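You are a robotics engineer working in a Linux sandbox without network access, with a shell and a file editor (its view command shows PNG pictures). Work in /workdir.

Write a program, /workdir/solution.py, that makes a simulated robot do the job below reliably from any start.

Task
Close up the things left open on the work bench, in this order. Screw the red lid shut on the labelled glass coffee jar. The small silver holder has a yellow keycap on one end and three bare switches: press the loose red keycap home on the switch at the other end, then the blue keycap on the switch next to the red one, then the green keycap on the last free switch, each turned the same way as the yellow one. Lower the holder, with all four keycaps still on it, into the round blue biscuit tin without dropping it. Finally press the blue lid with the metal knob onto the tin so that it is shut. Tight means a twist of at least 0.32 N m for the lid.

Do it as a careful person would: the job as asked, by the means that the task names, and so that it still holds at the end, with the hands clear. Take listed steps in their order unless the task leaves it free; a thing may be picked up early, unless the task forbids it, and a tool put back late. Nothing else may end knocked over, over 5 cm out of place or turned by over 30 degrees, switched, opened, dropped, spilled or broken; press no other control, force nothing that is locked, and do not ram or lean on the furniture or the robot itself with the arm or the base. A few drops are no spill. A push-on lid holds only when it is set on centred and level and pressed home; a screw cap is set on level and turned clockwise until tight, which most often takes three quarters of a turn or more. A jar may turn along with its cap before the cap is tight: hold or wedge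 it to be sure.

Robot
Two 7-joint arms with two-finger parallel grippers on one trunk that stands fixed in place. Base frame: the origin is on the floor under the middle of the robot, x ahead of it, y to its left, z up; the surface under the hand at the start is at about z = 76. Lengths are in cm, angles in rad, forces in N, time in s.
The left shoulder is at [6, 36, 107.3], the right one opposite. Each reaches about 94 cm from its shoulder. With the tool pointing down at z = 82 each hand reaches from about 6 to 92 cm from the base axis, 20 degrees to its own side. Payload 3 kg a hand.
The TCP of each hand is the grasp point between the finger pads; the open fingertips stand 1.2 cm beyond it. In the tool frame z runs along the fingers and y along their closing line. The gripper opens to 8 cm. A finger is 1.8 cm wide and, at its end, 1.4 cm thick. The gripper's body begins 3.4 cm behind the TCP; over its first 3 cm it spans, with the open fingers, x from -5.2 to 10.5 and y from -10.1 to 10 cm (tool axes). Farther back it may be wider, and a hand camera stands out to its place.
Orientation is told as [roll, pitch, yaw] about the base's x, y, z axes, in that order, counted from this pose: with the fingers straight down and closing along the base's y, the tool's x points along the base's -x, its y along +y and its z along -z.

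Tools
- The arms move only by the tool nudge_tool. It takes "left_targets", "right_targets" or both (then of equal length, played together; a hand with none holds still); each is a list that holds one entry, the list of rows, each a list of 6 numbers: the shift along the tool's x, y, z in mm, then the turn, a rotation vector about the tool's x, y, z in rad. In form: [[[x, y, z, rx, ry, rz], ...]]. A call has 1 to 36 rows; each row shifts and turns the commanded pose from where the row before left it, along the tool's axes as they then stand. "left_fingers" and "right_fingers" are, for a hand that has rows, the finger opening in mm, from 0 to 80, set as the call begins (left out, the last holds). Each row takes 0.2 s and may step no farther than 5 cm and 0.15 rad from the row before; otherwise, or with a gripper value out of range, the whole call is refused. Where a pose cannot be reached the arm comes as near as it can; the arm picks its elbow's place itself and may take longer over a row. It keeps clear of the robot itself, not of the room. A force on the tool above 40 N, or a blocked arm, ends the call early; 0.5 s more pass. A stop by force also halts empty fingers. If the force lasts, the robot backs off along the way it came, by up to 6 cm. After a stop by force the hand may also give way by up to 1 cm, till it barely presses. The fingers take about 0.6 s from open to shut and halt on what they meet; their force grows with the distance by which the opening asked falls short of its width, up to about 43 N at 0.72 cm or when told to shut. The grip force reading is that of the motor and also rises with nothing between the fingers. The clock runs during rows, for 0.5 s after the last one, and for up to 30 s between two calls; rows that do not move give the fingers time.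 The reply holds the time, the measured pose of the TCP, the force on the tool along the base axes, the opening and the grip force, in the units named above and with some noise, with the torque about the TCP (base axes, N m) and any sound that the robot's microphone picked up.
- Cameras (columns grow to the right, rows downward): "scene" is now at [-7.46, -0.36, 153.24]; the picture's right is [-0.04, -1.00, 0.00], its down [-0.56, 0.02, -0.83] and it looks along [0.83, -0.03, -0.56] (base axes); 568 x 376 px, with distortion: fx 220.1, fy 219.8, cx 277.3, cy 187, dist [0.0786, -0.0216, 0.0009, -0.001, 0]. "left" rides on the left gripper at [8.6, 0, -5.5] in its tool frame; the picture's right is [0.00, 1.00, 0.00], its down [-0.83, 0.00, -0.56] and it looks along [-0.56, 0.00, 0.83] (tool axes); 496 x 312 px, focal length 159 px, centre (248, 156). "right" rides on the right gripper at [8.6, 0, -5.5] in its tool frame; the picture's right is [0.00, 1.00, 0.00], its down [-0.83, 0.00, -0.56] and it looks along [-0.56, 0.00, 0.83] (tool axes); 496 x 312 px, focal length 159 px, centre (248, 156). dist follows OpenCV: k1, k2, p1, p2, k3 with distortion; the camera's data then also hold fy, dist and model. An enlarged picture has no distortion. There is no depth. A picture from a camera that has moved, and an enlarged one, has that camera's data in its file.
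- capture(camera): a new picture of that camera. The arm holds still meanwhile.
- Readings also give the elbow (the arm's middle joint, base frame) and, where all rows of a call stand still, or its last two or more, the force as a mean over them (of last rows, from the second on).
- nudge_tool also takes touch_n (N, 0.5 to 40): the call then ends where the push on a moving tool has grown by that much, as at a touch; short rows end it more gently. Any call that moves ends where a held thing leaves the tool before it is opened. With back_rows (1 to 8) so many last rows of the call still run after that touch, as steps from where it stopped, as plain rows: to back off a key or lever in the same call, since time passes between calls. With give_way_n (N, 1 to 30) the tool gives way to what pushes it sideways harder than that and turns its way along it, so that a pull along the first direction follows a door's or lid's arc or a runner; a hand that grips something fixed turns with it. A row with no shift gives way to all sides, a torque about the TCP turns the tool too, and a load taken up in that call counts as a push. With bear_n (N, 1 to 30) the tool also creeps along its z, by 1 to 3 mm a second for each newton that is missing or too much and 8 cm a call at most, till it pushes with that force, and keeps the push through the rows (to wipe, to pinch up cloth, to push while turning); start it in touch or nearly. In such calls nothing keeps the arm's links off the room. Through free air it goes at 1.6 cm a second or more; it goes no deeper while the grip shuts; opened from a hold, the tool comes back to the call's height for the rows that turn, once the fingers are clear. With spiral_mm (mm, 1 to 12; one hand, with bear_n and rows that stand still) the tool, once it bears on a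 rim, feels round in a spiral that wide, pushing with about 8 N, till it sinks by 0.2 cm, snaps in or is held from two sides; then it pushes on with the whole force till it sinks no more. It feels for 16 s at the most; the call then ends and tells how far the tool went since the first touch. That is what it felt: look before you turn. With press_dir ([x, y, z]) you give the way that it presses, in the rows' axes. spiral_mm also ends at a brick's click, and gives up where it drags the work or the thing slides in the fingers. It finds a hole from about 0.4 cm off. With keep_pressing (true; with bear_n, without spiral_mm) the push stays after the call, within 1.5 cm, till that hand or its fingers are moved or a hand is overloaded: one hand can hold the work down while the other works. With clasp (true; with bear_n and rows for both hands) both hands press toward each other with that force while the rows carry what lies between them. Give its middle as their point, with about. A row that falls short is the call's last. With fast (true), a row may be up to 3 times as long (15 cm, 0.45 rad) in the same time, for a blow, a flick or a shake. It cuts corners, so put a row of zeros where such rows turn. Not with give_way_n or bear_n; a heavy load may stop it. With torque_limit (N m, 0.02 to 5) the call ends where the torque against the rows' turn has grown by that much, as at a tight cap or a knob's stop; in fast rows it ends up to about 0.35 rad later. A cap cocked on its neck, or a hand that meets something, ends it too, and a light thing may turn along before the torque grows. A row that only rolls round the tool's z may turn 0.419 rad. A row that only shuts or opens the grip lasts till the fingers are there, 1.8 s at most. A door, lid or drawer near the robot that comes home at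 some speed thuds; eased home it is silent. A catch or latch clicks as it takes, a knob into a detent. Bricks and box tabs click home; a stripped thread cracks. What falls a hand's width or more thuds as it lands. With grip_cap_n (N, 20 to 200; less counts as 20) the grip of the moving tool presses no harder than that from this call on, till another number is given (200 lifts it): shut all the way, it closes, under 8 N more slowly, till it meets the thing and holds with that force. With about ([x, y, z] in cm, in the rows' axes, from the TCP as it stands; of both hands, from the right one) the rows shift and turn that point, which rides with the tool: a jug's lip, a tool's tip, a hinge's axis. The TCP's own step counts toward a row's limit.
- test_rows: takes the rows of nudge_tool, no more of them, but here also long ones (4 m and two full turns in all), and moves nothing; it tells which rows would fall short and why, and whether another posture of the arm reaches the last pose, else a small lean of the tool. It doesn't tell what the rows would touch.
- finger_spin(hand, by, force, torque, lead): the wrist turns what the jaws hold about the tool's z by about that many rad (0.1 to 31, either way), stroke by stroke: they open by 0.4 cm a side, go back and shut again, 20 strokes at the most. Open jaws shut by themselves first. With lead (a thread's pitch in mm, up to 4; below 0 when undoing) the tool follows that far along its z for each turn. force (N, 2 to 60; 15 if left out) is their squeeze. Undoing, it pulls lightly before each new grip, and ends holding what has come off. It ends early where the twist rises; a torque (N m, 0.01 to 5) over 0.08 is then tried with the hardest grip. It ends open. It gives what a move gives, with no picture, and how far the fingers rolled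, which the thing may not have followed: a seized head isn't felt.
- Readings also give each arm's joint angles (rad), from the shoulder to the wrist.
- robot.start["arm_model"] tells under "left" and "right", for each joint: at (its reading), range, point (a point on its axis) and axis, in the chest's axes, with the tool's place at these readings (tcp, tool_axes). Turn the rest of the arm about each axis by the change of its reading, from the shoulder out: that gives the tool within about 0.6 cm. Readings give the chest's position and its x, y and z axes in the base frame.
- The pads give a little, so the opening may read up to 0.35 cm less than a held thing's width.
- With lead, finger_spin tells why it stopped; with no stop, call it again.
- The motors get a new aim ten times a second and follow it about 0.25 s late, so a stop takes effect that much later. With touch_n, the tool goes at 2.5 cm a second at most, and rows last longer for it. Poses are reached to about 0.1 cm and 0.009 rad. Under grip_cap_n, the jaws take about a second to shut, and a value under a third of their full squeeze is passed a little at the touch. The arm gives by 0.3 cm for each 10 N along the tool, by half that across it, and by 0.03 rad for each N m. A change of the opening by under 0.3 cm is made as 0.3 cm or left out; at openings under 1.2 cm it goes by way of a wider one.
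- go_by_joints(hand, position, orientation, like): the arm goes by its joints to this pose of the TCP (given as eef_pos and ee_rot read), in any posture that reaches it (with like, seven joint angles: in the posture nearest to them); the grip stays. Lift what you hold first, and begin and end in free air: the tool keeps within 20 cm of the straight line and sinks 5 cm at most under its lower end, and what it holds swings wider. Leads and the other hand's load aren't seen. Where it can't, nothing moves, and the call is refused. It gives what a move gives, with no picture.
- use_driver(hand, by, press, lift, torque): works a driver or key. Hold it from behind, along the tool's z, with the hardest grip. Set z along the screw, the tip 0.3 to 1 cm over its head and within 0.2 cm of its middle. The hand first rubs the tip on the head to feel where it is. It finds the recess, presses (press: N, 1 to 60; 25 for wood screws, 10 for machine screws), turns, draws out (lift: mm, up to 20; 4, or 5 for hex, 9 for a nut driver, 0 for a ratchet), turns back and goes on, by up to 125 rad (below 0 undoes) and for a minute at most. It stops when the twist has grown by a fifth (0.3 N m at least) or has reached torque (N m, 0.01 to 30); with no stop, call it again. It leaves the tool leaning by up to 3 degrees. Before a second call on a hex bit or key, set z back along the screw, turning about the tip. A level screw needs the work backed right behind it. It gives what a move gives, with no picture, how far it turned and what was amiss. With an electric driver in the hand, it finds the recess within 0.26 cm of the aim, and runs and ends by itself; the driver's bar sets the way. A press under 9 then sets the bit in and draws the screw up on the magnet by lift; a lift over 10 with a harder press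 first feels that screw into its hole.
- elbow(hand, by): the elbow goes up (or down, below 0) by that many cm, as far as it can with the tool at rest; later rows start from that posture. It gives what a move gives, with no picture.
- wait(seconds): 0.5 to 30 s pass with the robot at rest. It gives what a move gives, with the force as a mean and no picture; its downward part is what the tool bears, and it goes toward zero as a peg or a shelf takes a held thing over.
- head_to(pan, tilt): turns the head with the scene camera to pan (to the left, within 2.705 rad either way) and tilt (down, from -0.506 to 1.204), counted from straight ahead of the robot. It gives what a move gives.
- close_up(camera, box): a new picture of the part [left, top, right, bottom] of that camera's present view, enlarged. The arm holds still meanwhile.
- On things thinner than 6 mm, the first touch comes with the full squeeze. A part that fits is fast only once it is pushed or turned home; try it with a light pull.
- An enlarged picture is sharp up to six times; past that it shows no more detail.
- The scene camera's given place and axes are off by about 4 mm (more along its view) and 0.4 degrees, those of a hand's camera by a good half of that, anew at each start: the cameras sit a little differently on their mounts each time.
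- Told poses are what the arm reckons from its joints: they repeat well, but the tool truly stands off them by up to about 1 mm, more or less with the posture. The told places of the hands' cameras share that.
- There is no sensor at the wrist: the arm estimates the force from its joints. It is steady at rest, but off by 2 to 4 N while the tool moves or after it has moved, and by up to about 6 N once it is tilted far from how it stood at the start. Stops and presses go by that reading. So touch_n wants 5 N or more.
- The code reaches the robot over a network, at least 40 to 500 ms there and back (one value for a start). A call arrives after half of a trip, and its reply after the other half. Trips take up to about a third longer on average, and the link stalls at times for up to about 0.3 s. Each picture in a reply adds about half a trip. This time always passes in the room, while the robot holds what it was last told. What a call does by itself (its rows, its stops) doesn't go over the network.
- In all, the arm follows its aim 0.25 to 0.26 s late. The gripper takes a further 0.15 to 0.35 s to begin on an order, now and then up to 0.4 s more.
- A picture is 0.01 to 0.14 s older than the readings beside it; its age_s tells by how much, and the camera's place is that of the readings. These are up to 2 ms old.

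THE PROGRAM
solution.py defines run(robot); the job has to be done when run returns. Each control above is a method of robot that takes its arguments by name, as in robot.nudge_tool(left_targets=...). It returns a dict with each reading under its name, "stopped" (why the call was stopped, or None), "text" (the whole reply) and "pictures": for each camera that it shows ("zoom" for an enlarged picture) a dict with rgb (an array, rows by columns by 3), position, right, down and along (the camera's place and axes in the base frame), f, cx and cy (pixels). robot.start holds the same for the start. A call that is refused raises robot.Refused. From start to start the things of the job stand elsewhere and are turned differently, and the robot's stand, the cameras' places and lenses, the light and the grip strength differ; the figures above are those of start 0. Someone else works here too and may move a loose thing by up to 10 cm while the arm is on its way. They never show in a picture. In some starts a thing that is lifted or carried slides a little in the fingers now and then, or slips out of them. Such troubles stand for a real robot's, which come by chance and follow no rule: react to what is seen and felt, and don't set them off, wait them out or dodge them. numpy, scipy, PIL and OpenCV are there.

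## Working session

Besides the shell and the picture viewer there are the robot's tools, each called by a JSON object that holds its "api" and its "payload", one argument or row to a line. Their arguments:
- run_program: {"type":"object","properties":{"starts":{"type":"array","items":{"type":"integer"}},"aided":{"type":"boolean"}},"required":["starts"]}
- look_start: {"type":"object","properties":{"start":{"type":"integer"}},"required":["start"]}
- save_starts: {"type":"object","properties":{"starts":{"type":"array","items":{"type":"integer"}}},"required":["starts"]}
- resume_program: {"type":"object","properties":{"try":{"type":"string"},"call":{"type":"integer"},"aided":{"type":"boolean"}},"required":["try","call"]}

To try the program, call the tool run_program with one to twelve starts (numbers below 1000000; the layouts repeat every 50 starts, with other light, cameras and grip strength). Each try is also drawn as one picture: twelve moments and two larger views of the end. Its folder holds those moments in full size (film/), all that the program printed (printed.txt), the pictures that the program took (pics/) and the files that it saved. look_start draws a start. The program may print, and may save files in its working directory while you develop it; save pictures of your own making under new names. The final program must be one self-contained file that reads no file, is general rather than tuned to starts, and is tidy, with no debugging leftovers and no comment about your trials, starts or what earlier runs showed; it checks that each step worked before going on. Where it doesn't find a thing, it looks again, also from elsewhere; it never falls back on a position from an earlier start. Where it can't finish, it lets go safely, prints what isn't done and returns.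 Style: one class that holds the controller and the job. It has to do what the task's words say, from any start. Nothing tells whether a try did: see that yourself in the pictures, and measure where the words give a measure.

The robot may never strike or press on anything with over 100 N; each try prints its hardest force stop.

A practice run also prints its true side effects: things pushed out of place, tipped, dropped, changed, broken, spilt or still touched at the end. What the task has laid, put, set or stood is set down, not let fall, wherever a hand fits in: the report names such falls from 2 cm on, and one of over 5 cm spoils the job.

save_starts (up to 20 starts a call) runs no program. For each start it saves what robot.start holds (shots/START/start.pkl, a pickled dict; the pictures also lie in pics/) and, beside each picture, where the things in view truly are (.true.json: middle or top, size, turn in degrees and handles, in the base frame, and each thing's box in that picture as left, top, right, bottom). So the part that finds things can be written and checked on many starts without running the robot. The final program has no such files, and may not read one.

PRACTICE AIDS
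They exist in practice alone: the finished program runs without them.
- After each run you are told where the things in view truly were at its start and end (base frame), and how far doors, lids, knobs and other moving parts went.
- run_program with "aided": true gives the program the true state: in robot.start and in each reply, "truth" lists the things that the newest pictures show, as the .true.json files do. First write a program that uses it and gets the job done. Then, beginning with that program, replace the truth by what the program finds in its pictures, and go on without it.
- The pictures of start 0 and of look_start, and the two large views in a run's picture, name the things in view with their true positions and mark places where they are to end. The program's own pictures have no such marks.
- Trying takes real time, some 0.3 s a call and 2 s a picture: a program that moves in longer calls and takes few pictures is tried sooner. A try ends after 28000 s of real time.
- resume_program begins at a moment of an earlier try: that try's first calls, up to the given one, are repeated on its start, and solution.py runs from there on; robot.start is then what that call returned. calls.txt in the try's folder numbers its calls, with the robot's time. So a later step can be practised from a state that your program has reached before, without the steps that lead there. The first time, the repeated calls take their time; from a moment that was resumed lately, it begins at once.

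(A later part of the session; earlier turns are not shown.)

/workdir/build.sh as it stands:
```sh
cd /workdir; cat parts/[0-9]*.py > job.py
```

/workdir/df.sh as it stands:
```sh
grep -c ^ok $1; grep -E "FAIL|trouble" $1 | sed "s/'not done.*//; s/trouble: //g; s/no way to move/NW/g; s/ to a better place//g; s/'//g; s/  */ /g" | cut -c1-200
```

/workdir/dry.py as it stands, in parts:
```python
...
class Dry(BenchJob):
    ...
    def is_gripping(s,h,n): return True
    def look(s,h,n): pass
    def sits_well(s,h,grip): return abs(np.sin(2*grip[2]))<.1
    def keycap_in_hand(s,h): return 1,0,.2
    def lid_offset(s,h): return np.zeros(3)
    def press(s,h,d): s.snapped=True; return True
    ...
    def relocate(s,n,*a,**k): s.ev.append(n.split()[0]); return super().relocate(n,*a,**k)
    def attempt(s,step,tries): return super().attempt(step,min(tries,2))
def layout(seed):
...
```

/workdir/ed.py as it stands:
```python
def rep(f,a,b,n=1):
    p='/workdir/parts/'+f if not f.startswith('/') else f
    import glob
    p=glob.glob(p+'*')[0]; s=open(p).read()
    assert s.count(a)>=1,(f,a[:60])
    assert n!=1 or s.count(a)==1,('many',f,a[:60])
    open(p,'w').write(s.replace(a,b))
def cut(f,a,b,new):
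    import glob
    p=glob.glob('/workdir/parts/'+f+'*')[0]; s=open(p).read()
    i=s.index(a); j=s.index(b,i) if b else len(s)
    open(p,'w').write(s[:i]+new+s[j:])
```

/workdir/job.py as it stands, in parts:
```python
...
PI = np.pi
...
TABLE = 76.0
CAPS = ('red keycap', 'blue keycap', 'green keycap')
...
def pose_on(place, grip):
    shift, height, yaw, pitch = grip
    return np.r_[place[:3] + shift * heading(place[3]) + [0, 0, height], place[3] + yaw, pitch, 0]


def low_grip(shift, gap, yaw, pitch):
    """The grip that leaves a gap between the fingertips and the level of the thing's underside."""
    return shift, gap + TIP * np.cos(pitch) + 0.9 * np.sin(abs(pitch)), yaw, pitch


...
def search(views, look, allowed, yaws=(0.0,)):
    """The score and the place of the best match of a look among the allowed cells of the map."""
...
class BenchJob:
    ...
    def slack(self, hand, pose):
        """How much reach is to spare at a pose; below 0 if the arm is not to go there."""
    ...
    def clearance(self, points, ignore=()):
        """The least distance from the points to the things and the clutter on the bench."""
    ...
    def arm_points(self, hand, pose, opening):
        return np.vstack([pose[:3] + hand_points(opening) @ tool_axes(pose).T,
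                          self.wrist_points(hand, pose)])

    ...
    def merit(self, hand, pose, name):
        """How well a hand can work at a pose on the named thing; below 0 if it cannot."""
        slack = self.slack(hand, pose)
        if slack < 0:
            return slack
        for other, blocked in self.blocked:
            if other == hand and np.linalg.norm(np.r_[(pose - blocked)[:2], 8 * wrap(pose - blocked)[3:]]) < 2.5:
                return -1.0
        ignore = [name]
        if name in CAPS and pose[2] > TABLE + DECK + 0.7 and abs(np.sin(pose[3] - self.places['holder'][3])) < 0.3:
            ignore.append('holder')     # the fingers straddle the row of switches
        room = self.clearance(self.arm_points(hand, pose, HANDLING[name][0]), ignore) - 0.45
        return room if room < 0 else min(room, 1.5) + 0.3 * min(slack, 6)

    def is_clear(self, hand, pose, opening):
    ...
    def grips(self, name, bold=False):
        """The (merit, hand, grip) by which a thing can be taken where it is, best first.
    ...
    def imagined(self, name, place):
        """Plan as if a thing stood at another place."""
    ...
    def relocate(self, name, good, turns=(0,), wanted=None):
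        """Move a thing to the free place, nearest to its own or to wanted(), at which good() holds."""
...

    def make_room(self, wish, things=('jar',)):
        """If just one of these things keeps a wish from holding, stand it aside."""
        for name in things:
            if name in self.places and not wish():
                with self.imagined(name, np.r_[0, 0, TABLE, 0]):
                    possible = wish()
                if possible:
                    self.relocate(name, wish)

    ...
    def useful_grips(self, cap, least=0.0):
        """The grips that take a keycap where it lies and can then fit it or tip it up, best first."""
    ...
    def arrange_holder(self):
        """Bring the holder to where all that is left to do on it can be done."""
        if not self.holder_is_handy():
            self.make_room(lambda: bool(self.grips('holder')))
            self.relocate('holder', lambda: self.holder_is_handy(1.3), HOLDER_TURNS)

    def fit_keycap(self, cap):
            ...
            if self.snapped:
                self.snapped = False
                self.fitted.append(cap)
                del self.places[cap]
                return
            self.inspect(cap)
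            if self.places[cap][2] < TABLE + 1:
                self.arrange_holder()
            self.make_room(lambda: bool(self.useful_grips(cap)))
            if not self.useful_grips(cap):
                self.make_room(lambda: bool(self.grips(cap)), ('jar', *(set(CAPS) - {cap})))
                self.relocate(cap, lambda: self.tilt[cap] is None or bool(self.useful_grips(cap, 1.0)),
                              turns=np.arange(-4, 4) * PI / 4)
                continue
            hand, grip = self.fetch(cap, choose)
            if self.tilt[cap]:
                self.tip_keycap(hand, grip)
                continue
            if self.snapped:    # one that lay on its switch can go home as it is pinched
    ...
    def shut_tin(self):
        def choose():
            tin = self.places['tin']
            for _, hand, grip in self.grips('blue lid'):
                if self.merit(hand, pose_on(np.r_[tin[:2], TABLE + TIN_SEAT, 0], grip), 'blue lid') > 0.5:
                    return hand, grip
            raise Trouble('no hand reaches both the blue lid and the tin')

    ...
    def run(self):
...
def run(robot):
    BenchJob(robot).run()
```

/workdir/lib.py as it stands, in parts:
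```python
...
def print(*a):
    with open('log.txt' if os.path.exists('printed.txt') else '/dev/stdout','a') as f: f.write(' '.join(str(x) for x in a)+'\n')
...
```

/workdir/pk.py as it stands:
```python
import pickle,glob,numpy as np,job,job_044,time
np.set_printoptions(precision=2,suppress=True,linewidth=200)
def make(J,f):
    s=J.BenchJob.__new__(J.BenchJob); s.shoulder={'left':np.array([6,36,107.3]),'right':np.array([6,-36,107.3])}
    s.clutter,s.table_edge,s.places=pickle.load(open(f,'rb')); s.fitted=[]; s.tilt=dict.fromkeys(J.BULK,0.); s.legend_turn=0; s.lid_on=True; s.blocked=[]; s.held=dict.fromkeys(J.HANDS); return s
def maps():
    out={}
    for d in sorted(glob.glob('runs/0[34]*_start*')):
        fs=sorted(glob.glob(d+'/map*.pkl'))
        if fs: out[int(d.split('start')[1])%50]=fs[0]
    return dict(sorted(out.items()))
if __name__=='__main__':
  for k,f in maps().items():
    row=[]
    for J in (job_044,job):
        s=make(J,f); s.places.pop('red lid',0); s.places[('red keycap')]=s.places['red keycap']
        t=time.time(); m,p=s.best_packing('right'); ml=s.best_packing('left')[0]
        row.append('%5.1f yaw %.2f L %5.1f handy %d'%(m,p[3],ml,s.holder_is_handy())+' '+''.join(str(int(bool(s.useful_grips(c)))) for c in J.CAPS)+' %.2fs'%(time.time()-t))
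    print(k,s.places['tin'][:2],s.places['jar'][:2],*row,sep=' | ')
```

```bash
cd /workdir && grep -n "lay_on_switch" runs/054_start86/log.txt | head -30 | cut -c1-100; echo; awk 'NR>=225 && NR<=330' runs/054_start86/log.txt | cut -c1-200
```

```text
176:128 286.0 l travel<hover_over_switch<lay_on_switch [70.58  0.46 80.67  0.34 -0.    0.  ] F [1.2,
183:131 287.5 l lay_on_switch<fit_keycap<_run_code [70.61  0.34 79.69  0.34  0.    0.  ] F [0.9, 0.8
184:132 288.3 l settle<lay_on_switch<fit_keycap [70.7   0.49 79.81  0.34 -0.    0.  ] F [1.3, 0.1, 0
185:133 289.1 l settle<lay_on_switch<fit_keycap [70.59  0.34 79.8   0.34 -0.    0.  ] F [1.7, 0.6, 0
186:134 289.8 l settle<lay_on_switch<fit_keycap [70.69  0.48 79.79  0.35  0.    0.  ] F [1.5, 0.6, 0
187:135 290.6 l settle<lay_on_switch<fit_keycap [70.69  0.37 79.8   0.34 -0.    0.  ] F [1.5, 0.8, 0
188:136 291.4 l settle<lay_on_switch<fit_keycap [70.57  0.48 79.78  0.34 -0.    0.  ] F [1.4, 0.9, 0
189:137 292.1 l settle<lay_on_switch<fit_keycap [70.73  0.37 79.78  0.35  0.    0.  ] F [1.3, 0.7, 0
190:138 294.1 l lay_on_switch<fit_keycap<_run_code [70.74  0.36 79.26  0.35 -0.   -0.  ] F [-0.6, 1.
191:139 296.5 l set_fingers<lay_on_switch<fit_keycap [70.71  0.38 79.36  0.35  0.    0.  ] F [1.0, 0
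296:200 378.2 l travel<hover_over_switch<lay_on_switch [73.17  1.28 80.71  0.35  0.    0.  ] F [0.7,
303:203 379.7 l lay_on_switch<fit_keycap<_run_code [73.2   1.21 79.7   0.35  0.    0.  ] F [1.6, -0.
304:204 380.5 l settle<lay_on_switch<fit_keycap [73.19  1.31 79.81  0.35  0.    0.  ] F [1.7, -0.4, 
305:205 381.3 l settle<lay_on_switch<fit_keycap [73.2   1.22 79.81  0.35  0.    0.  ] F [1.9, -0.1, 
306:206 383.2 l lay_on_switch<fit_keycap<_run_code [73.19  1.19 79.11  0.35  0.    0.  ] F [0.7, 0.6
307:207 384.8 l set_fingers<lay_on_switch<fit_keycap [73.19  1.21 78.91  0.35  0.    0.  ] F [1.6, 0
400:262 480.4 l travel<hover_over_switch<lay_on_switch [75.59  2.06 80.69  0.35 -0.   -0.  ] F [0.5,
408:265 482.5 l lay_on_switch<fit_keycap<_run_code [75.63  2.15 79.74  0.35 -0.   -0.  ] F [0.4, 0.4
409:266 483.2 l settle<lay_on_switch<fit_keycap [75.62  2.15 79.72  0.35 -0.   -0.  ] F [0.5, 0.3, -
410:267 484.0 l settle<lay_on_switch<fit_keycap [75.67  2.17 79.74  0.35 -0.   -0.  ] F [0.3, 0.3, -
411:268 484.8 l settle<lay_on_switch<fit_keycap [75.67  2.13 79.79  0.35 -0.   -0.  ] F [0.2, 0.4, -
412:269 486.7 l lay_on_switch<fit_keycap<_run_code [75.72  2.13 79.25  0.35  0.   -0.  ] F [-1.1, 1.
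413:270 488.9 l set_fingers<lay_on_switch<fit_keycap [75.74  2.15 79.31  0.35 -0.   -0.  ] F [0.1, 0

      blob blue 3.5
      locate Q 0.98 [66.03 15.05 76.   -0.    0.    0.  ]
      locate Q 0.80 [66.02 15.07 76.   -0.01  0.    0.  ]
      read_letter [0.95 0.49 0.22 0.45]
      ERR left blue keycap [0.03 0.05] yaw -0.001 tilt 0 seen 0.0 76.0 [76.0, 76.9]
162 328.6 l travel<fetch<fit_keycap [66.11 15.02 81.69 -0.   -0.    0.  ] F [0.2, 1.0, -0.9] Tz 0.02 g 2.81 0.1  
163 close_up left blue keycap
      blob blue 3.5
      locate Q 0.94 [66.02 15.04 76.   -0.01  0.    0.  ]
      locate Q 0.80 [66.02 15.08 76.   -0.01  0.    0.  ]
      read_letter [0.95 0.48 0.22 0.45]
      ERR left blue keycap [0.02 0.04] yaw -0.007 tilt 0 seen 0.0 76.0 [76.0, 76.9]
164 329.8 l take<fetch<fit_keycap [66.03 14.99 81.7  -0.   -0.    0.  ] F [0.6, 0.6, -0.9] Tz -0.02 g 2.81 0.2  
165 332.4 l lower<take<fetch [66.07 15.03 77.53 -0.   -0.    0.  ] F [0.4, 1.5, 0.7] Tz 0.21 g 2.81 0.1  
166 333.8 l set_fingers<pinch_keycap<take [66.07 15.03 77.52 -0.   -0.    0.  ] F [0.4, 1.6, 0.6] Tz 0.21 g 1.9 0.1  
167 335.7 l pinch_keycap<take<fetch [66.06 15.01 77.24 -0.   -0.    0.  ] F [-2.2, 2.6, 7.9] Tz 0.23 g 1.9 0.0  
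168 336.7 l pinch_keycap<take<fetch [66.06 15.01 77.24 -0.   -0.    0.  ] F [-0.4, 2.0, 4.2] Tz 0.21 g 1.9 0.0  
169 338.3 l set_fingers<pinch_keycap<take [66.06 15.   77.24 -0.   -0.    0.  ] F [-0.1, 1.7, 4.1] Tz 0.2 g 1.63 10.3  
170 339.8 l pinch_keycap<take<fetch [66.06 15.02 77.68 -0.   -0.    0.  ] F [0.6, 0.8, 0.5] Tz 0.12 g 1.63 10.3  
171 close_up left heldblue keycap
      INHAND blue keycap q 1.00 [0.   0.01 0.01] roll 0.030 ('true', array([0.03, 0.03, 0.68]), 2)
172 341.1 l lower<put_back<fetch [66.06 15.02 77.25 -0.   -0.    0.  ] F [-0.3, 0.5, 1.3] Tz 0.04 g 1.63 10.4 ([66.0, 14.9, 76.6], 2) 
173 342.7 l set_fingers<open_hand<let_go [66.06 15.01 77.26 -0.   -0.    0.  ] F [-0.2, 0.5, 1.4] Tz 0.04 g 2.83 0.0  
174 344.3 l let_go<put_back<fetch [66.08 15.   81.3  -0.   -0.    0.  ] F [0.6, -0.1, 1.1] Tz 0.04 g 2.83 0.2  
175 close_up left blue keycap
      blob blue 3.5
      locate Q 0.95 [66.03 14.99 76.   -0.01  0.    0.  ]
      locate Q 0.77 [66.02 15.02 76.   -0.01  0.    0.  ]
      read_letter [0.96 0.48 0.21 0.47]
      ERR left blue keycap [0.03 0.09] yaw -0.009 tilt 0 seen 0.0 76.0 [76.0, 76.9]
176 346.4 l travel<fetch<fit_keycap [66.06 15.01 81.69 -0.   -0.    0.  ] F [0.6, 0.7, 1.6] Tz 0.0 g 2.83 0.1  
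177 close_up left blue keycap
      blob blue 3.5
      locate Q 0.98 [66.04 15.   76.   -0.    0.    0.  ]
      locate Q 0.80 [66.04 15.02 76.   -0.01  0.    0.  ]
      read_letter [0.96 0.49 0.21 0.46]
      ERR left blue keycap [0.04 0.1 ] yaw -0.001 tilt 0 seen 0.0 76.0 [76.0, 76.9]
178 347.3 l take<fetch<fit_keycap [66.06 15.01 81.69 -0.   -0.    0.  ] F [0.5, 0.7, 1.6] Tz -0.01 g 2.83 0.1  
179 349.9 l lower<take<fetch [66.06 14.97 77.53 -0.   -0.    0.  ] F [-0.1, 1.1, 1.0] Tz 0.05 g 2.83 0.1  
180 351.3 l set_fingers<pinch_keycap<take [66.05 14.98 77.53 -0.   -0.    0.  ] F [-0.2, 1.1, 1.1] Tz 0.04 g 1.94 0.0  
181 353.2 l pinch_keycap<take<fetch [66.06 14.99 77.23 -0.    0.    0.  ] F [-3.8, 2.3, 9.7] Tz 0.03 g 1.94 0.0  
182 354.2 l pinch_keycap<take<fetch [66.06 14.99 77.23 -0.    0.    0.  ] F [-1.0, 1.3, 3.6] Tz 0.02 g 1.94 0.0  
183 355.8 l set_fingers<pinch_keycap<take [66.06 14.99 77.23 -0.    0.    0.  ] F [-0.9, 1.3, 3.7] Tz 0.04 g 1.63 11.1  
184 357.3 l pinch_keycap<take<fetch [66.01 15.01 77.71 -0.    0.    0.  ] F [-0.5, 0.6, -0.4] Tz -0.03 g 1.63 10.4  
185 close_up left heldblue keycap
      INHAND blue keycap q 1.00 [-0.03 -0.    0.01] roll -0.037 ('true', array([-0.03,  0.08,  0.71]), 2)
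186 358.6 l lower<put_back<fetch [66.01 15.   77.25 -0.    0.    0.  ] F [-0.6, 1.0, 0.5] Tz 0.05 g 1.63 10.4 ([65.9, 15.0, 76.5], 2) 
187 360.0 l set_fingers<open_hand<let_go [66.02 14.99 77.26 -0.    0.    0.  ] F [-0.6, 1.1, 0.5] Tz 0.04 g 2.83 0.1  
188 361.6 l let_go<put_back<fetch [66.04 14.97 81.3  -0.    0.    0.  ] F [1.4, -0.5, 0.3] Tz 0.02 g 2.83 0.1  
189 close_up left blue keycap
      blob blue 3.5
      locate Q 0.97 [66.01 14.99 76.   -0.    0.    0.  ]
      locate Q 0.80 [66.01 15.02 76.   -0.01  0.    0.  ]
      read_letter [0.95 0.49 0.21 0.45]
      ERR left blue keycap [0.01 0.09] yaw -0.003 tilt 0 seen 0.0 76.0 [76.0, 76.9]
190 363.4 l travel<fetch<fit_keycap [66.04 14.99 81.67 -0.    0.    0.  ] F [1.0, -0.4, 0.2] Tz 0.03 g 2.83 0.0  
191 close_up left blue keycap
      blob blue 3.5
      locate Q 0.91 [66.02 15.01 76.   -0.01  0.    0.  ]
      locate Q 0.77 [66.01 15.03 76.   -0.01  0.    0.  ]
      read_letter [0.96 0.48 0.22 0.45]
      ERR left blue keycap [0.02 0.11] yaw -0.011 tilt 0 seen 0.0 76.0 [76.0, 76.9]
192 364.3 l take<fetch<fit_keycap [66.04 14.99 81.67 -0.01  0.    0.  ] F [0.9, -0.3, 0.3] Tz 0.05 g 2.83 0.1  
193 366.9 l lower<take<fetch [66.04 15.01 77.49 -0.01  0.    0.  ] F [-0.1, 0.1, -0.1] Tz 0.01 g 2.83 0.0  
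194 368.2 l set_fingers<pinch_keycap<take [66.04 15.   77.49 -0.01  0.    0.  ] F [0.0, 0.1, -0.1] Tz 0.0 g 1.94 0.1  
195 370.2 l pinch_keycap<take<fetch [66.01 15.02 77.23 -0.01  0.    0.  ] F [-3.2, 1.8, 8.6] Tz -0.03 g 1.94 0.1  
196 371.2 l pinch_keycap<take<fetch [66.01 15.02 77.23 -0.01  0.    0.  ] F [-0.2, 0.7, 2.4] Tz 0.0 g 1.94 0.0  
197 372.8 l set_fingers<pinch_keycap<take [66.01 15.02 77.23 -0.01  0.    0.  ] F [-0.2, 0.6, 2.6] Tz -0.03 g 1.66 13.8  
198 374.3 l pinch_keycap<take<fetch [66.01 15.   77.65 -0.01  0.    0.  ] F [0.8, 0.3, -0.5] Tz -0.06 g 1.66 13.5  
199 close_up left heldblue keycap
      INHAND blue keycap q 0.68 [ 0.    0.21 -0.09] roll -0.207 ('true', array([0.09, 0.1 , 0.55]), 12)
200 378.2 l travel<hover_over_switch<lay_on_switch [73.17  1.28 80.71  0.35  0.    0.  ] F [0.7, -0.4, 0.7] Tz -0.05 g 1.66 13.1 ([73.0, 1.3, 80.2], 12) 
201 close_up left holder
      locate Q 0.87 [74.41  1.7  76.    0.35  0.    0.  ]
      blob yellow 2.1
      ERR left holder [0.11 0.1 ] yaw 0.005 tilt 0 seen 0.0 76.0 [76.0, 77.9]
202 close_up left heldblue keycap
      INHAND blue keycap q 0.85 [-0.14  0.13 -0.01] roll -0.209 ('true', array([0.05, 0.15, 0.51]), 12)
203 379.7 l lay_on_switch<fit_keycap<_run_code [73.2   1.21 79.7   0.35  0.    0.  ] F [1.6, -0.1, 0.1] Tz -0.11 g 1.66 13.3 ([73.0, 1.2, 79.1], 12) 
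204 380.5 l settle<lay_on_switch<fit_keycap [73.19  1.31 79.81  0.35  0.    0.  ] F [1.7, -0.4, -0.3] Tz -0.09 g 1.66 13.4 ([73.0, 1.3, 79.3], 12) 
205 381.3 l settle<lay_on_switch<fit_keycap [73.2   1.22 79.81  0.35  0.    0.  ] F [1.9, -0.1, -0.4] Tz -0.11 g 1.66 13.4 ([73.0, 1.2, 79.3], 12) 
206 383.2 l lay_on_switch<fit_keycap<_run_code [73.19  1.19 79.11  0.35  0.    0.  ] F [0.7, 0.6, 4.0] Tz -0.05 g 1.63 12.9 ([73.0, 1.2, 78.6], 12) 
207 384.8 l set_fingers<lay_on_switch<fit_keycap [73.19  1.21 78.91  0.35  0.    0.  ] F [1.6, 0.4, 0.0] Tz -0.04 g 2.64 0.0  
208 385.8 l press_home<fit_keycap<_run_code [73.22  1.24 80.96  0.35  0.    0.  ] F [-0.2, 0.2, -0.8] Tz -0.05 g 2.64 0.0  
209 387.7 l press_home<fit_keycap<_run_code [73.21  1.23 80.94  0.35  0.    0.  ] F [-0.3, 0.2, -0.8] Tz -0.04 g 0.0 24.8  
210 389.7 l press_home<fit_keycap<_run_code [73.22  1.21 80.27  0.35  0.    0.  ] F [-1.2, 0.4, 4.0] Tz -0.01 g 0.0 25.1  
211 391.3 l press<press_home<fit_keycap [73.26  1.2  80.25  0.35  0.   -0.  ] F [-3.0, 0.5, 8.8] Tz -0.01 g 0.0 24.8  
212 392.9 l press<press_home<fit_keycap [73.29  1.21 80.14  0.35  0.   -0.  ] F [-4.5, 1.9, 12.1] Tz 0.01 g 0.0 25.0  ['heard: snap']
213 394.0 l press<press_home<fit_keycap [73.29  1.21 80.15  0.35  0.   -0.  ] F [-0.7, -0.3, 4.2] Tz 0.02 g 0.0 24.4  
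214 395.2 l press_home<fit_keycap<_run_code [73.26  1.29 82.62  0.35  0.    0.  ] F [-0.2, 1.8, -0.7] Tz -0.16 g 0.0 25.0  
PRINT done: fitting the blue keycap
215 401.0 l travel<park<travel [ 32.89  55.99 107.95  -0.     0.     0.  ] F [0.2, 0.3, 1.5] Tz 0.02 g 0.0 24.8  
216 407.0 r travel<inspect<fit_keycap [73.72 -4.9  81.03 -0.78 -0.   -0.  ] F [-0.9, -1.6, 0.3] Tz -0.26 g 2.76 0.0  
217 close_up right green keycap
      blob green 3.7
      locate Q 0.95 [73.98 -4.91 76.   -0.01  0.    0.  ]
      locate Q 0.95 [73.97 -4.91 76.   -0.01  0.    0.  ]
      read_letter [0.95 0.26 0.67 0.21]
      ERR right green keycap [-0.02  0.09] yaw -0.010 tilt 0 seen 0.0 76.0 [76.0, 76.9]
218 414.4 r travel<park<travel [ 33.   -55.95 107.93  -0.     0.     0.  ] F [-1.4, -0.4, 0.0] Tz -0.14 g 2.76 0.0  
219 415.6 l raise_elbow<travel<fetch [ 32.98  55.91 108.    -0.     0.     0.  ] F [0.2, -0.6, 0.6] Tz -0.04 g 0.0 24.8  ['left hand out of reach, approached as far as the arm can: row 1']
220 422.1 l travel<fetch<relocate [73.99 -4.94 81.97 -1.23 -0.4   0.  ] F [0.2, 0.3, 0.9] Tz -0.12 g 2.81 0.1  
221 close_up left green keycap
      blob green 4.4
      locate Q 0.81 [74.07 -4.86 76.    0.01  0.    0.  ]
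      locate Q 0.95 [74.07 -4.83 76.   -0.03  0.    0.  ]
```

```bash
cd /workdir && grep -nE "ERR|INHAND|TROUBLE|PRINT|relocate.*set_down|set_down<relocate" runs/054_start82/log.txt | cut -c1-170 | sed -n 1,110p
```

```text
47:      ERR left jar [-0.04  0.29] yaw 0.000 tilt 0 seen 0.0 76.0 [76.0, 92.3]
72:PRINT done: finding the things
78:      ERR left holder [-0.02  0.17] yaw 0.001 tilt 0 seen 0.0 76.0 [76.0, 77.9]
81:PRINT done: reading the yellow keycap
85:      ERR left red lid [-0.05  0.1 ] yaw 0.000 tilt 0 seen 0.0 76.0 [76.0, 78.6]
94:      ERR left jar [-0.03  0.14] yaw 0.000 tilt 0 seen 0.0 76.0 [76.0, 92.3]
96:      INHAND red lid q 0.87 [ 0.01  0.01 -0.03] roll 0.000 ('true', array([-0.06,  0.03,  0.68]), 0)
108:      ERR left jar [-0.03  0.05] yaw 0.000 tilt 0 seen 0.0 76.0 [76.0, 92.3]
132:      ERR left jar [-0.14  0.13] yaw 0.000 tilt 0 seen 0.0 76.0 [76.0, 92.3]
136:102 245.2 l travel<set_down<relocate [51.3   7.34 92.34  0.44  0.    0.01] F [1.5, 1.9, -3.5] Tz -0.15 g 6.53 25.0 ([51.3, 7.3, 84.5], 0) 
137:103 247.0 l lower<set_down<relocate [51.26  7.33 92.    0.44  0.    0.01] F [-1.1, 3.7, 1.1] Tz -0.16 g 6.53 24.9 ([51.3, 7.3, 84.2], 0) ['stopped in row 6 (left hand
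139:105 250.0 l let_go<set_down<relocate [51.23  7.3  95.95  0.44  0.    0.01] F [1.0, 3.3, 1.3] Tz -0.16 g 8.01 0.1  
142:      ERR left jar [-0.04  0.07] yaw 0.000 tilt 0 seen 0.0 76.0 [76.0, 92.3]
143:PRINT done: screwing the jar shut
150:      ERR left red keycap [-0.1   0.05] yaw -0.010 tilt 0 seen 0.0 76.0 [76.0, 76.9]
155:      ERR left holder [-0.08  0.12] yaw -0.001 tilt 0 seen 0.0 76.0 [76.0, 77.9]
161:116 267.7 l travel<set_down<relocate [66.31  7.98 78.4  -0.47  0.26 -0.  ] F [-0.4, 2.4, -1.7] Tz -0.01 g 4.19 24.8 ([68.3, 7.0, 77.4], 0) 
162:117 269.6 l lower<set_down<relocate [66.4   8.01 77.96 -0.47  0.26 -0.  ] F [0.1, 1.7, 0.6] Tz -0.03 g 4.19 25.3 ([68.4, 7.0, 77.0], 0) ['stopped in row 6 (left hand)
164:119 272.7 l let_go<set_down<relocate [66.3   7.95 81.87 -0.47  0.26 -0.  ] F [-1.3, 1.3, 2.1] Tz -0.02 g 6.37 0.0  
168:      ERR left holder [-0.03  0.07] yaw -0.002 tilt 0 seen 0.0 76.0 [76.0, 77.9]
175:      ERR left red keycap [-0.1   0.12] yaw -0.001 tilt 0 seen 0.0 76.0 [76.0, 76.9]
185:      INHAND red keycap q 0.71 [ 0.06  0.19 -0.09] roll -0.134 ('true', array([-0.03,  0.13,  0.63]), 8)
190:      ERR left holder [-0.03  0.09] yaw -0.001 tilt 0 seen 0.0 76.0 [76.0, 77.9]
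192:      INHAND red keycap q 0.71 [ 0.08  0.18 -0.06] roll -0.135 ('true', array([0.01, 0.12, 0.61]), 8)
203:PRINT done: fitting the red keycap
210:      ERR left blue keycap [-0.09  0.09] yaw 0.004 tilt 0 seen 0.0 76.0 [76.0, 76.9]
215:      ERR left holder [-0.11  0.13] yaw 0.002 tilt 0 seen 0.0 76.0 [76.0, 77.9]
220:153 324.1 l travel<set_down<relocate [64.79  8.18 78.43 -0.48  0.26  0.  ] F [0.4, 1.4, 2.1] Tz -0.07 g 4.19 25.2 ([66.9, 7.1, 77.5], 0) 
221:154 326.0 l lower<set_down<relocate [64.85  8.1  77.88 -0.48  0.26 -0.  ] F [1.6, 2.2, 4.6] Tz 0.06 g 4.19 24.8 ([66.9, 7.0, 77.0], 0) ['stopped in row 6 (left hand):
223:156 329.1 l let_go<set_down<relocate [64.77  8.12 81.9  -0.48  0.26 -0.  ] F [2.5, 1.6, 0.9] Tz -0.1 g 6.37 0.1  
227:      ERR left holder [-0.01  0.15] yaw 0.004 tilt 0 seen 0.0 76.0 [76.0, 77.9]
231:      ERR left jar [-0.05  0.15] yaw 0.000 tilt 0 seen 0.0 76.0 [76.0, 92.3]
236:164 342.3 l travel<set_down<relocate [51.29  4.29 92.66  0.44 -0.   -0.  ] F [2.8, 4.5, -5.6] Tz -0.14 g 6.53 24.9 ([51.3, 4.3, 84.7], 0) 
237:165 344.1 l lower<set_down<relocate [51.23  4.3  92.16  0.44 -0.   -0.  ] F [3.4, 4.0, -4.1] Tz -0.04 g 6.53 25.1 ([51.3, 4.3, 84.2], 0) ['stopped in row 6 (left hand
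239:167 347.3 l let_go<set_down<relocate [51.25  4.29 96.13  0.44 -0.   -0.  ] F [1.1, 4.8, 1.3] Tz -0.13 g 8.01 0.0  
242:      ERR left jar [-0.05  0.07] yaw 0.000 tilt 0 seen 0.0 76.0 [76.0, 92.3]
250:      ERR right blue keycap [-0.21  0.09] yaw -0.008 tilt 0 seen 0.0 76.0 [76.0, 76.9]
267:      ERR right blue keycap [-0.24  0.03] yaw 0.002 tilt 0 seen 0.0 76.0 [76.0, 76.9]
275:      ERR right blue keycap [-0.13 -0.01] yaw -0.020 tilt 0 seen 0.0 76.0 [76.0, 76.9]
292:      ERR right blue keycap [-0.07 -0.08] yaw -0.014 tilt 0 seen 0.0 76.0 [76.0, 76.9]
300:      ERR right blue keycap [-0.09 -0.08] yaw -0.015 tilt 0 seen 0.0 76.0 [76.0, 76.9]
309:      INHAND blue keycap q 0.91 [-0.58  0.01  0.33] roll -0.206 ('true', array([-0.04,  0.09,  0.47]), 11)
318:      ERR right blue keycap [-0.11 -0.04] yaw -0.012 tilt 0 seen 0.0 76.0 [76.0, 76.9]
319:TROUBLE Trouble('the blue keycap lies awkwardly') 
320:PRINT trouble: the blue keycap lies awkwardly
368:      ERR left jar [-0.04  0.06] yaw 0.000 tilt 0 seen 0.0 76.0 [76.0, 92.3]
376:      ERR left blue keycap [-0.07  0.06] yaw 0.014 tilt 0 seen 0.0 76.0 [76.0, 76.9]
380:      ERR left jar [-0.07  0.13] yaw 0.000 tilt 0 seen 0.0 76.0 [76.0, 92.3]
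385:258 511.8 l travel<set_down<relocate [49.78  4.29 92.53  0.    0.   -0.  ] F [2.8, 2.2, -4.4] Tz -0.14 g 6.53 25.0 ([49.9, 4.2, 84.6], 0) 
386:259 513.5 l lower<set_down<relocate [49.81  4.28 92.09  0.    0.   -0.  ] F [2.7, 2.6, -3.4] Tz -0.02 g 6.53 24.8 ([49.9, 4.3, 84.2], 0) ['stopped in row 6 (left hand
388:261 516.5 l let_go<set_down<relocate [49.75  4.3  96.13  0.    0.   -0.  ] F [2.1, 5.6, 0.8] Tz -0.01 g 8.01 0.0  
391:      ERR left jar [-0.08  0.1 ] yaw 0.000 tilt 0 seen 0.0 76.0 [76.0, 92.3]
401:      ERR right blue keycap [-0.11  0.03] yaw -0.011 tilt 0 seen 0.0 76.0 [76.0, 76.9]
413:      INHAND blue keycap q 0.74 [-0.42  0.18  0.49] roll -0.132 ('true', array([0.03, 0.19, 0.74]), 7)
422:      ERR right blue keycap [-0.12  0.03] yaw -0.016 tilt 0 seen 0.0 76.0 [76.0, 76.9]
429:      ERR right blue keycap [-0.16  0.05] yaw -0.014 tilt 0 seen 0.0 76.0 [76.0, 76.9]
447:      ERR right blue keycap [-0.13  0.04] yaw -0.015 tilt 0 seen 0.0 76.0 [76.0, 76.9]
454:      ERR right blue keycap [-0.18  0.12] yaw 0.006 tilt 0 seen 0.0 76.0 [76.0, 76.9]
464:      INHAND blue keycap q 0.97 [-0.38  0.08  0.34] roll -0.133 ('true', array([-0.03,  0.01,  0.6 ]), 7)
473:      ERR right blue keycap [-0.3  0.1] yaw 0.010 tilt 0 seen 0.0 76.0 [76.0, 76.9]
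480:      ERR right blue keycap [-0.19  0.01] yaw -0.007 tilt 0 seen 0.0 76.0 [76.0, 76.9]
492:      INHAND blue keycap q 0.91 [-0.39  0.02  0.32] roll -0.181 ('true', array([0.  , 0.1 , 0.65]), 10)
501:      ERR right blue keycap [-0.12  0.04] yaw -0.023 tilt 0 seen 0.0 76.0 [76.0, 76.9]
508:      ERR right blue keycap [-0.14  0.04] yaw -0.021 tilt 0 seen 0.0 76.0 [76.0, 76.9]
517:      INHAND blue keycap q 0.94 [-0.42  0.04  0.49] roll -0.181 ('true', array([-0.06,  0.14,  0.74]), 10)
526:      ERR right blue keycap [-0.09  0.06] yaw -0.009 tilt 0 seen 0.0 76.0 [76.0, 76.9]
533:      ERR right blue keycap [-0.11  0.05] yaw -0.006 tilt 0 seen 0.0 76.0 [76.0, 76.9]
548:      ERR right blue keycap [-0.16  0.11] yaw -0.005 tilt 0 seen 0.0 76.0 [76.0, 76.9]
555:      ERR right blue keycap [-0.16  0.1 ] yaw -0.007 tilt 0 seen 0.0 76.0 [76.0, 76.9]
567:      ERR right holder [-0.2   0.14] yaw -0.010 tilt 0 seen 0.0 76.0 [76.0, 77.9]
569:      INHAND blue keycap q 0.94 [-0.45  0.03  0.47] roll 0.173 ('true', array([-0.1 , -0.06,  0.79]), 10)
586:PRINT done: fitting the blue keycap
593:      ERR right green keycap [-0.14  0.1 ] yaw -0.002 tilt 0 seen 0.0 76.0 [76.0, 76.9]
600:      ERR right green keycap [-0.1   0.14] yaw -0.006 tilt 0 seen 0.0 76.0 [76.0, 76.9]
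616:      ERR right green keycap [-0.08  0.19] yaw 0.001 tilt 0 seen 0.0 76.0 [76.0, 76.9]
623:      ERR right green keycap [-0.06  0.19] yaw 0.008 tilt 0 seen 0.0 76.0 [76.0, 76.9]
639:      ERR right green keycap [-0.12  0.09] yaw -0.006 tilt 0 seen 0.0 76.0 [76.0, 76.9]
646:      ERR right green keycap [-0.09  0.07] yaw -0.006 tilt 0 seen 0.0 76.0 [76.0, 76.9]
658:      INHAND green keycap q 0.97 [-0.26  0.05  0.48] roll 0.179 ('true', array([ 0.03, -0.04,  0.8 ]), 10)
659:425 751.5 r travel<set_down<relocate [68.85 -4.9  77.7  -1.04  0.    0.  ] F [0.9, -1.3, -1.0] Tz 0.04 g 1.66 5.6 ([68.9, -5.0, 76.9], 10) 
660:426 752.6 r lower<set_down<relocate [68.91 -4.84 77.35 -1.04  0.    0.  ] F [0.6, -0.7, 2.7] Tz 0.11 g 1.64 5.5 ([69.0, -4.9, 76.5], 0) 
662:428 755.8 r let_go<set_down<relocate [68.83 -4.87 81.19 -1.04  0.    0.  ] F [0.9, -1.6, -1.6] Tz 0.25 g 2.83 0.0  
668:      ERR right green keycap [-0.13  0.11] yaw -0.009 tilt 0 seen 0.0 76.0 [76.0, 76.9]
675:      ERR right green keycap [-0.12  0.09] yaw -0.011 tilt 0 seen 0.0 76.0 [76.0, 76.9]
682:      ERR right green keycap [-0.19  0.11] yaw 0.019 tilt 0 seen 0.0 76.0 [76.0, 76.9]
699:      ERR right green keycap [-0.14  0.13] yaw 0.010 tilt 0 seen 0.0 76.0 [76.0, 76.9]
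706:      ERR right green keycap [-0.16  0.13] yaw 0.011 tilt 0 seen 0.0 76.0 [76.0, 76.9]
715:      INHAND green keycap q 0.70 [-0.41  0.16  0.37] roll -0.102 ('true', array([-0.04,  0.12,  0.64]), 6)
724:      ERR right green keycap [-0.17  0.15] yaw 0.015 tilt 0 seen 0.0 76.0 [76.0, 76.9]
731:      ERR right green keycap [-0.19  0.15] yaw 0.013 tilt 0 seen 0.0 76.0 [76.0, 76.9]
741:      INHAND green keycap q 0.75 [-0.44  0.12  0.44] roll -0.117 ('true', array([-0.06,  0.15,  0.7 ]), 6)
750:      ERR right green keycap [-0.17  0.08] yaw 0.020 tilt 0 seen 0.0 76.0 [76.0, 76.9]
757:      ERR right green keycap [-0.15  0.1 ] yaw 0.019 tilt 0 seen 0.0 76.0 [76.0, 76.9]
766:      INHAND green keycap q 0.79 [-0.39  0.1   0.36] roll -0.152 ('true', array([0.01, 0.2 , 0.58]), 9)
775:      ERR right green keycap [-0.11  0.04] yaw 0.015 tilt 0 seen 0.0 76.0 [76.0, 76.9]
782:      ERR right green keycap [-0.11  0.07] yaw 0.018 tilt 0 seen 0.0 76.0 [76.0, 76.9]
799:      ERR right green keycap [-0.09  0.13] yaw 0.007 tilt 0 seen 0.0 76.0 [76.0, 76.9]
806:      ERR right green keycap [-0.1   0.12] yaw 0.008 tilt 0 seen 0.0 76.0 [76.0, 76.9]
819:      ERR right holder [0.15 0.11] yaw -0.015 tilt 0 seen 0.0 76.0 [76.0, 77.9]
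821:      INHAND green keycap q 0.72 [-0.47  0.14  0.52] roll -0.124 ('true', array([-0.12,  0.14,  0.64]), 7)
833:PRINT done: fitting the green keycap
837:      ERR right tin [0.12 0.19] yaw 0.000 tilt 0 seen 0.0 76.0 [76.0, 84.5]
843:      ERR right holder [-0.13  0.09] yaw -0.016 tilt 0 seen 0.0 76.0 [76.0, 77.9]
850:      ERR right tin [ 0.04 -0.11] yaw 0.000 tilt 0 seen 0.0 76.0 [76.0, 84.5]
854:      ERR right tin [-0.06 -0.13] yaw 0.000 tilt 0 seen 0.0 76.0 [76.0, 84.5]
867:      ERR right tin [0.15 0.12] yaw 0.000 tilt 0 seen 0.0 76.0 [76.0, 84.5]
872:PRINT done: lowering the holder into the tin
876:      ERR right tin [0.18 0.11] yaw 0.000 tilt 0 seen 0.0 76.0 [76.0, 84.5]
880:      ERR right blue lid [-0.12  0.13] yaw 0.000 tilt 0 seen 0.0 76.0 [76.0, 79.4]
897:PRINT done: shutting the tin
```

```bash
cd /workdir && cat ed.py && python - <<'EOF'
import re
s=open('dry.py').read()
s=s.replace("    def look(s,h,n): pass\n","""    def look(s,h,n):
        if not hasattr(s,'rng'): s.rng=np.random.default_rng(1)
        s.places[n]=s.places[n]+s.rng.normal(size=4)*[.08,.08,0,.01*(n in (*CAPS,'holder'))]
""").replace("min(tries,2)","min(tries,3)")
open('dry.py','w').write(s)
EOF
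cat > ds.py <<'EOF'
import sys,re
L=[l for f in sys.argv[1:] for l in open(f)]
import collections
c=collections.Counter()
for l in L:
    c['n']+=1; c['fail']+=l.startswith('FAIL'); c['trouble']+='trouble' in l
    ev=re.search(r"\] (\[[^\]]*\]) jar moved",l).group(1)
    for k in ('jar','holder','red','blue','green'): c[k]+=ev.count(k)
print(dict(c))
EOF
OMP_NUM_THREADS=1 python dry.py 0 300 > d0.txt 2>&1; python ds.py d0.txt; sh df.sh d0.txt
```

```text
def rep(f,a,b,n=1):
    p='/workdir/parts/'+f if not f.startswith('/') else f
    import glob
    p=glob.glob(p+'*')[0]; s=open(p).read()
    assert s.count(a)>=1,(f,a[:60])
    assert n!=1 or s.count(a)==1,('many',f,a[:60])
    open(p,'w').write(s.replace(a,b))
def cut(f,a,b,new):
    import glob
    p=glob.glob('/workdir/parts/'+f+'*')[0]; s=open(p).read()
    i=s.index(a); j=s.index(b,i) if b else len(s)
    open(p,'w').write(s[:i]+new+s[j:])
{'n': 300, 'fail': 3, 'trouble': 12, 'jar': 398, 'holder': 202, 'red': 23, 'blue': 9, 'green': 306}
297
FAIL seed 41 map 21 off [ 5. -10.] jar [76.1 19.6] holder [73.5 3.4 2.1] [jar, jar, holder, holder, holder] jar moved 0.3 7s [no clear way for the right hand, no clear way for the right hand, no clear
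ok seed 54 map 9 off [ 0. -10.] jar [48. 51.9] holder [63.3 9.7 1.1] [jar, green, green] jar moved 0.0 4s [the green keycap lies awkwardly]
ok seed 154 map 9 off [ 0. -10.] jar [58.8 54.9] holder [75.1 18. -1.8] [jar, holder, green, green] jar moved 0.0 3s [the green keycap lies awkwardly]
ok seed 160 map 1 off [0. 0.] jar [49.2 14.8] holder [71.5 7.9 -0.9] [jar, holder, jar, green, green, jar] jar moved 0.1 6s [the green keycap lies awkwardly]
ok seed 165 map 18 off [-5. -5.] jar [69.3 10.6] holder [76.9 3.4 0.7] [jar, holder, jar, jar, holder, jar, green, jar, green, jar] jar moved 0.0 8s [NW the green keycap]
ok seed 184 map 11 off [ 0. -5.] jar [58.3 13.1] holder [74. 5.5 -0.7] [holder, jar, jar, green, jar] jar moved 0.1 4s [the blue keycap lies awkwardly]
ok seed 201 map 9 off [ 0. -10.] jar [62.7 31.3] holder [70. 10.3 0.6] [jar, jar, green, green, jar] jar moved 0.1 4s [the green keycap lies awkwardly]
FAIL seed 220 map 25 off [ 5. -0.] jar [55.2 14.8] holder [76.6 17.1 -2.1] [holder, jar, holder, holder] jar moved 6.7 11s [NW the holder, NW the holder, NW the holder]
ok seed 230 map 19 off [ 0. -5.] jar [55.9 10.9] holder [75.5 7.3 2.5] [holder, red, green] jar moved 0.0 21s [the green keycap lies awkwardly]
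ok seed 235 map 21 off [ 5. -10.] jar [57. 34.7] holder [75.4 7.7 2.1] [holder, red, green] jar moved 0.0 20s [the green keycap lies awkwardly]
FAIL seed 237 map 25 off [ 5. -0.] jar [81.3 1. ] holder [65.5 6.8 0.4] [jar, jar, jar] jar moved 0.0 0s [NW the jar, NW the jar, NW the jar]
ok seed 254 map 9 off [ 0. -10.] jar [45.3 12.8] holder [70.7 10. 2.5] [jar, jar, green, green] jar moved 1.4 4s [the green keycap lies awkwardly]
```

```bash
cd /workdir && cp -r parts parts_054 && cp job.py job_054.py && python - <<'EOF'
from ed import *
rep('20',"        return room if room < 0 else min(room, 1.5) + 0.3 * min(slack, 6)\n",
"        return room if room < 0 else min(min(room, 1.5) + 0.3 * min(slack, 6), 4 * room, 2 * slack)\n")
cut('20',"    def make_room(",None,'''    def make_room(self, options, things=('jar',)):
        """If just one of these things leaves no (merit, ...) in options(), stand it well aside."""
        def best():
            return max((merit for merit, *_ in options()), default=-1.0)

        for name in things:
            if name in self.places and best() < 0:
                with self.imagined(name, np.r_[0, 0, TABLE, 0]):
                    possible = best()
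                if possible >= 0:
                    self.relocate(name, lambda: best() >= min(possible, 1.5))

''')
rep('40',"self.make_room(lambda: bool(self.grips('holder')))","self.make_room(lambda: self.grips('holder'))")
rep('40',"self.make_room(lambda: bool(self.useful_grips(cap)))","self.make_room(lambda: self.useful_grips(cap))")
rep('40',"self.make_room(lambda: bool(self.grips(cap)), ","self.make_room(lambda: self.grips(cap), ")
rep('50',"grip), 'blue lid') > 0.5:","grip), 'blue lid') > 0.2:")
EOF
sh build.sh; OMP_NUM_THREADS=1 python dry.py 0 300 > d1.txt 2>&1; python ds.py d1.txt; sh df.sh d1.txt
```

```text
{'n': 300, 'fail': 2, 'trouble': 3, 'jar': 407, 'holder': 187, 'red': 25, 'blue': 7, 'green': 298}
298
ok seed 41 map 21 off [ 5. -10.] jar [76.1 19.6] holder [73.5 3.4 2.1] [jar, jar, holder, holder, jar, green, jar] jar moved 0.1 6s [no clear way for the right hand]
FAIL seed 220 map 25 off [ 5. -0.] jar [55.2 14.8] holder [76.6 17.1 -2.1] [holder, jar, holder, holder] jar moved 6.7 11s [NW the holder, NW the holder, NW the holder]
FAIL seed 237 map 25 off [ 5. -0.] jar [81.3 1. ] holder [65.5 6.8 0.4] [jar, jar, jar] jar moved 0.0 0s [NW the jar, NW the jar, NW the jar]
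```

```bash
cd /workdir && cat > t220.py <<'EOF'
from dry import *
k,off,s=layout(int(sys.argv[1]))
print(s.places)
s.lid_on=True; del s.places['red lid']
print('plain',s.grips('holder')[:3],'bold',s.grips('holder',True)[:3])
for n in ('jar',*CAPS):
    with s.imagined(n,np.r_[0,0,TABLE,0]): print(n,s.grips('holder')[:1],s.grips('holder',True)[:1])
for sh,sk,p,y in product((0,-4.4,4.4),(0,-.5,.5),(0,-.26,.5),(0,PI)):
    pose=pose_on(s.places['holder'],low_grip(sh,.55,y+sk,p)); sl=s.slack('left',pose)
    if sl>0: print(sh,sk,p,y,'slack %.1f'%sl,'room %.1f'%s.clearance(s.arm_points('left',pose,64),['holder']))
EOF
python t220.py 220
```

```text
{'red lid': array([54. , 23.8, 76. ,  0. ]), 'tin': array([ 74.8, -17.5,  76. ,   0. ]), 'blue lid': array([55.2, -6. , 76. ,  0. ]), 'green keycap': array([73.5,  0. , 76. ,  0. ]), 'blue keycap': array([65.8, 19.8, 76. ,  0. ]), 'red keycap': array([73.8, 19.8, 76. ,  0. ]), 'holder': array([81.6, 17.1, 76. , -2.1]), 'jar': array([60.2, 14.8, 76. ,  0. ])}
plain [(np.float64(0.8737489809646206), 'left', (2.2, np.float64(1.75), 0, 0)), (np.float64(0.8737489809646206), 'left', (2.2, np.float64(1.75), 3.141592653589793, 0))] bold [(np.float64(1.4594249015749718), 'left', (4.4, np.float64(1.75), 0, 0)), (np.float64(1.4594249015749718), 'left', (4.4, np.float64(1.75), 3.141592653589793, 0)), (np.float64(2.172335821455558), 'left', (4.4, np.float64(2.03458205901223), 3.641592653589793, 0.5))]
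jar [(np.float64(1.741537984017483), 'left', (0, np.float64(1.9410404704643553), 3.141592653589793, -0.26))] [(np.float64(1.741537984017483), 'left', (0, np.float64(1.9410404704643553), 3.141592653589793, -0.26))]
red keycap [(np.float64(0.8737489809646206), 'left', (2.2, np.float64(1.75), 0, 0))] [(np.float64(1.4594249015749718), 'left', (4.4, np.float64(1.75), 0, 0))]
blue keycap [(np.float64(0.8737489809646206), 'left', (2.2, np.float64(1.75), 0, 0))] [(np.float64(1.4594249015749718), 'left', (4.4, np.float64(1.75), 0, 0))]
green keycap [(np.float64(0.8737489809646206), 'left', (2.2, np.float64(1.75), 0, 0))] [(np.float64(1.4594249015749718), 'left', (4.4, np.float64(1.75), 0, 0))]
0 0 -0.26 3.141592653589793 slack 1.1 room -0.9
0 0 0.5 0 slack 1.8 room -2.3
0 -0.5 -0.26 3.141592653589793 slack 3.1 room -1.5
0 -0.5 0.5 0 slack 5.4 room -2.6
0 0.5 -0.26 0 slack 0.4 room 0.8
0 0.5 0.5 3.141592653589793 slack 0.6 room 0.6
-4.4 0 0.5 0 slack 0.8 room -1.4
-4.4 -0.5 -0.26 3.141592653589793 slack 1.8 room -0.4
-4.4 -0.5 0.5 0 slack 4.2 room -2.1
4.4 0 0 0 slack 1.0 room 1.6
4.4 0 0 3.141592653589793 slack 1.0 room 1.6
4.4 0 -0.26 3.141592653589793 slack 2.1 room -0.6
4.4 0 0.5 0 slack 2.6 room -0.7
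4.4 -0.5 0 0 slack 1.0 room 1.6
4.4 -0.5 0 3.141592653589793 slack 1.0 room 1.6
4.4 -0.5 -0.26 3.141592653589793 slack 4.2 room -1.6
4.4 -0.5 0.5 0 slack 6.3 room -2.1
4.4 0.5 0 0 slack 1.0 room 1.6
4.4 0.5 0 3.141592653589793 slack 1.0 room 1.6
4.4 0.5 -0.26 0 slack 2.0 room 1.7
4.4 0.5 0.5 3.141592653589793 slack 2.3 room 1.9
```

```bash
cd /workdir && cat > t220.py <<'EOF'
from dry import *
k,off,s=layout(int(sys.argv[1]))
o=Dry.relocate
def rel(self,n,*a,**k):
    builtins.print('> relocate',n,self.places[n]); 
    try: r=o(self,n,*a,**k)
    except Exception as e: builtins.print('  !',e); raise
    builtins.print('< ',n,self.places[n]); return r
Dry.relocate=rel
job.print=builtins.print
s.run(); print(s.places, s.legend_turn)
EOF
python t220.py 220
```

```text
done: finding the things
done: reading the yellow keycap
done: screwing the jar shut
> relocate holder [81.7 17.2 76.  -2.2]
> relocate jar [60.1 14.8 76.   0. ]
<  jar [53.9 11.7 76.   0. ]
  ! no way to move the holder to a better place
trouble: no way to move the holder to a better place
> relocate holder [81.7 17.2 76.  -2.2]
  ! no way to move the holder to a better place
trouble: no way to move the holder to a better place
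> relocate holder [81.7 17.2 76.  -2.2]
  ! no way to move the holder to a better place
trouble: no way to move the holder to a better place
not done: fitting the red keycap
not done: fitting the blue keycap
not done: fitting the green keycap
not done: lowering the holder into the tin
not done: shutting the tin
not done: standing the jar back
{'tin': array([ 74.8, -17.5,  76. ,   0. ]), 'blue lid': array([55.2, -6. , 76. ,  0. ]), 'green keycap': array([73.5,  0. , 76. ,  0. ]), 'blue keycap': array([65.8, 19.8, 76. ,  0. ]), 'red keycap': array([73.7, 19.9, 76. , -0. ]), 'holder': array([81.7, 17.2, 76. , -2.2]), 'jar': array([53.9, 11.7, 76. ,  0. ])} 0.0
```

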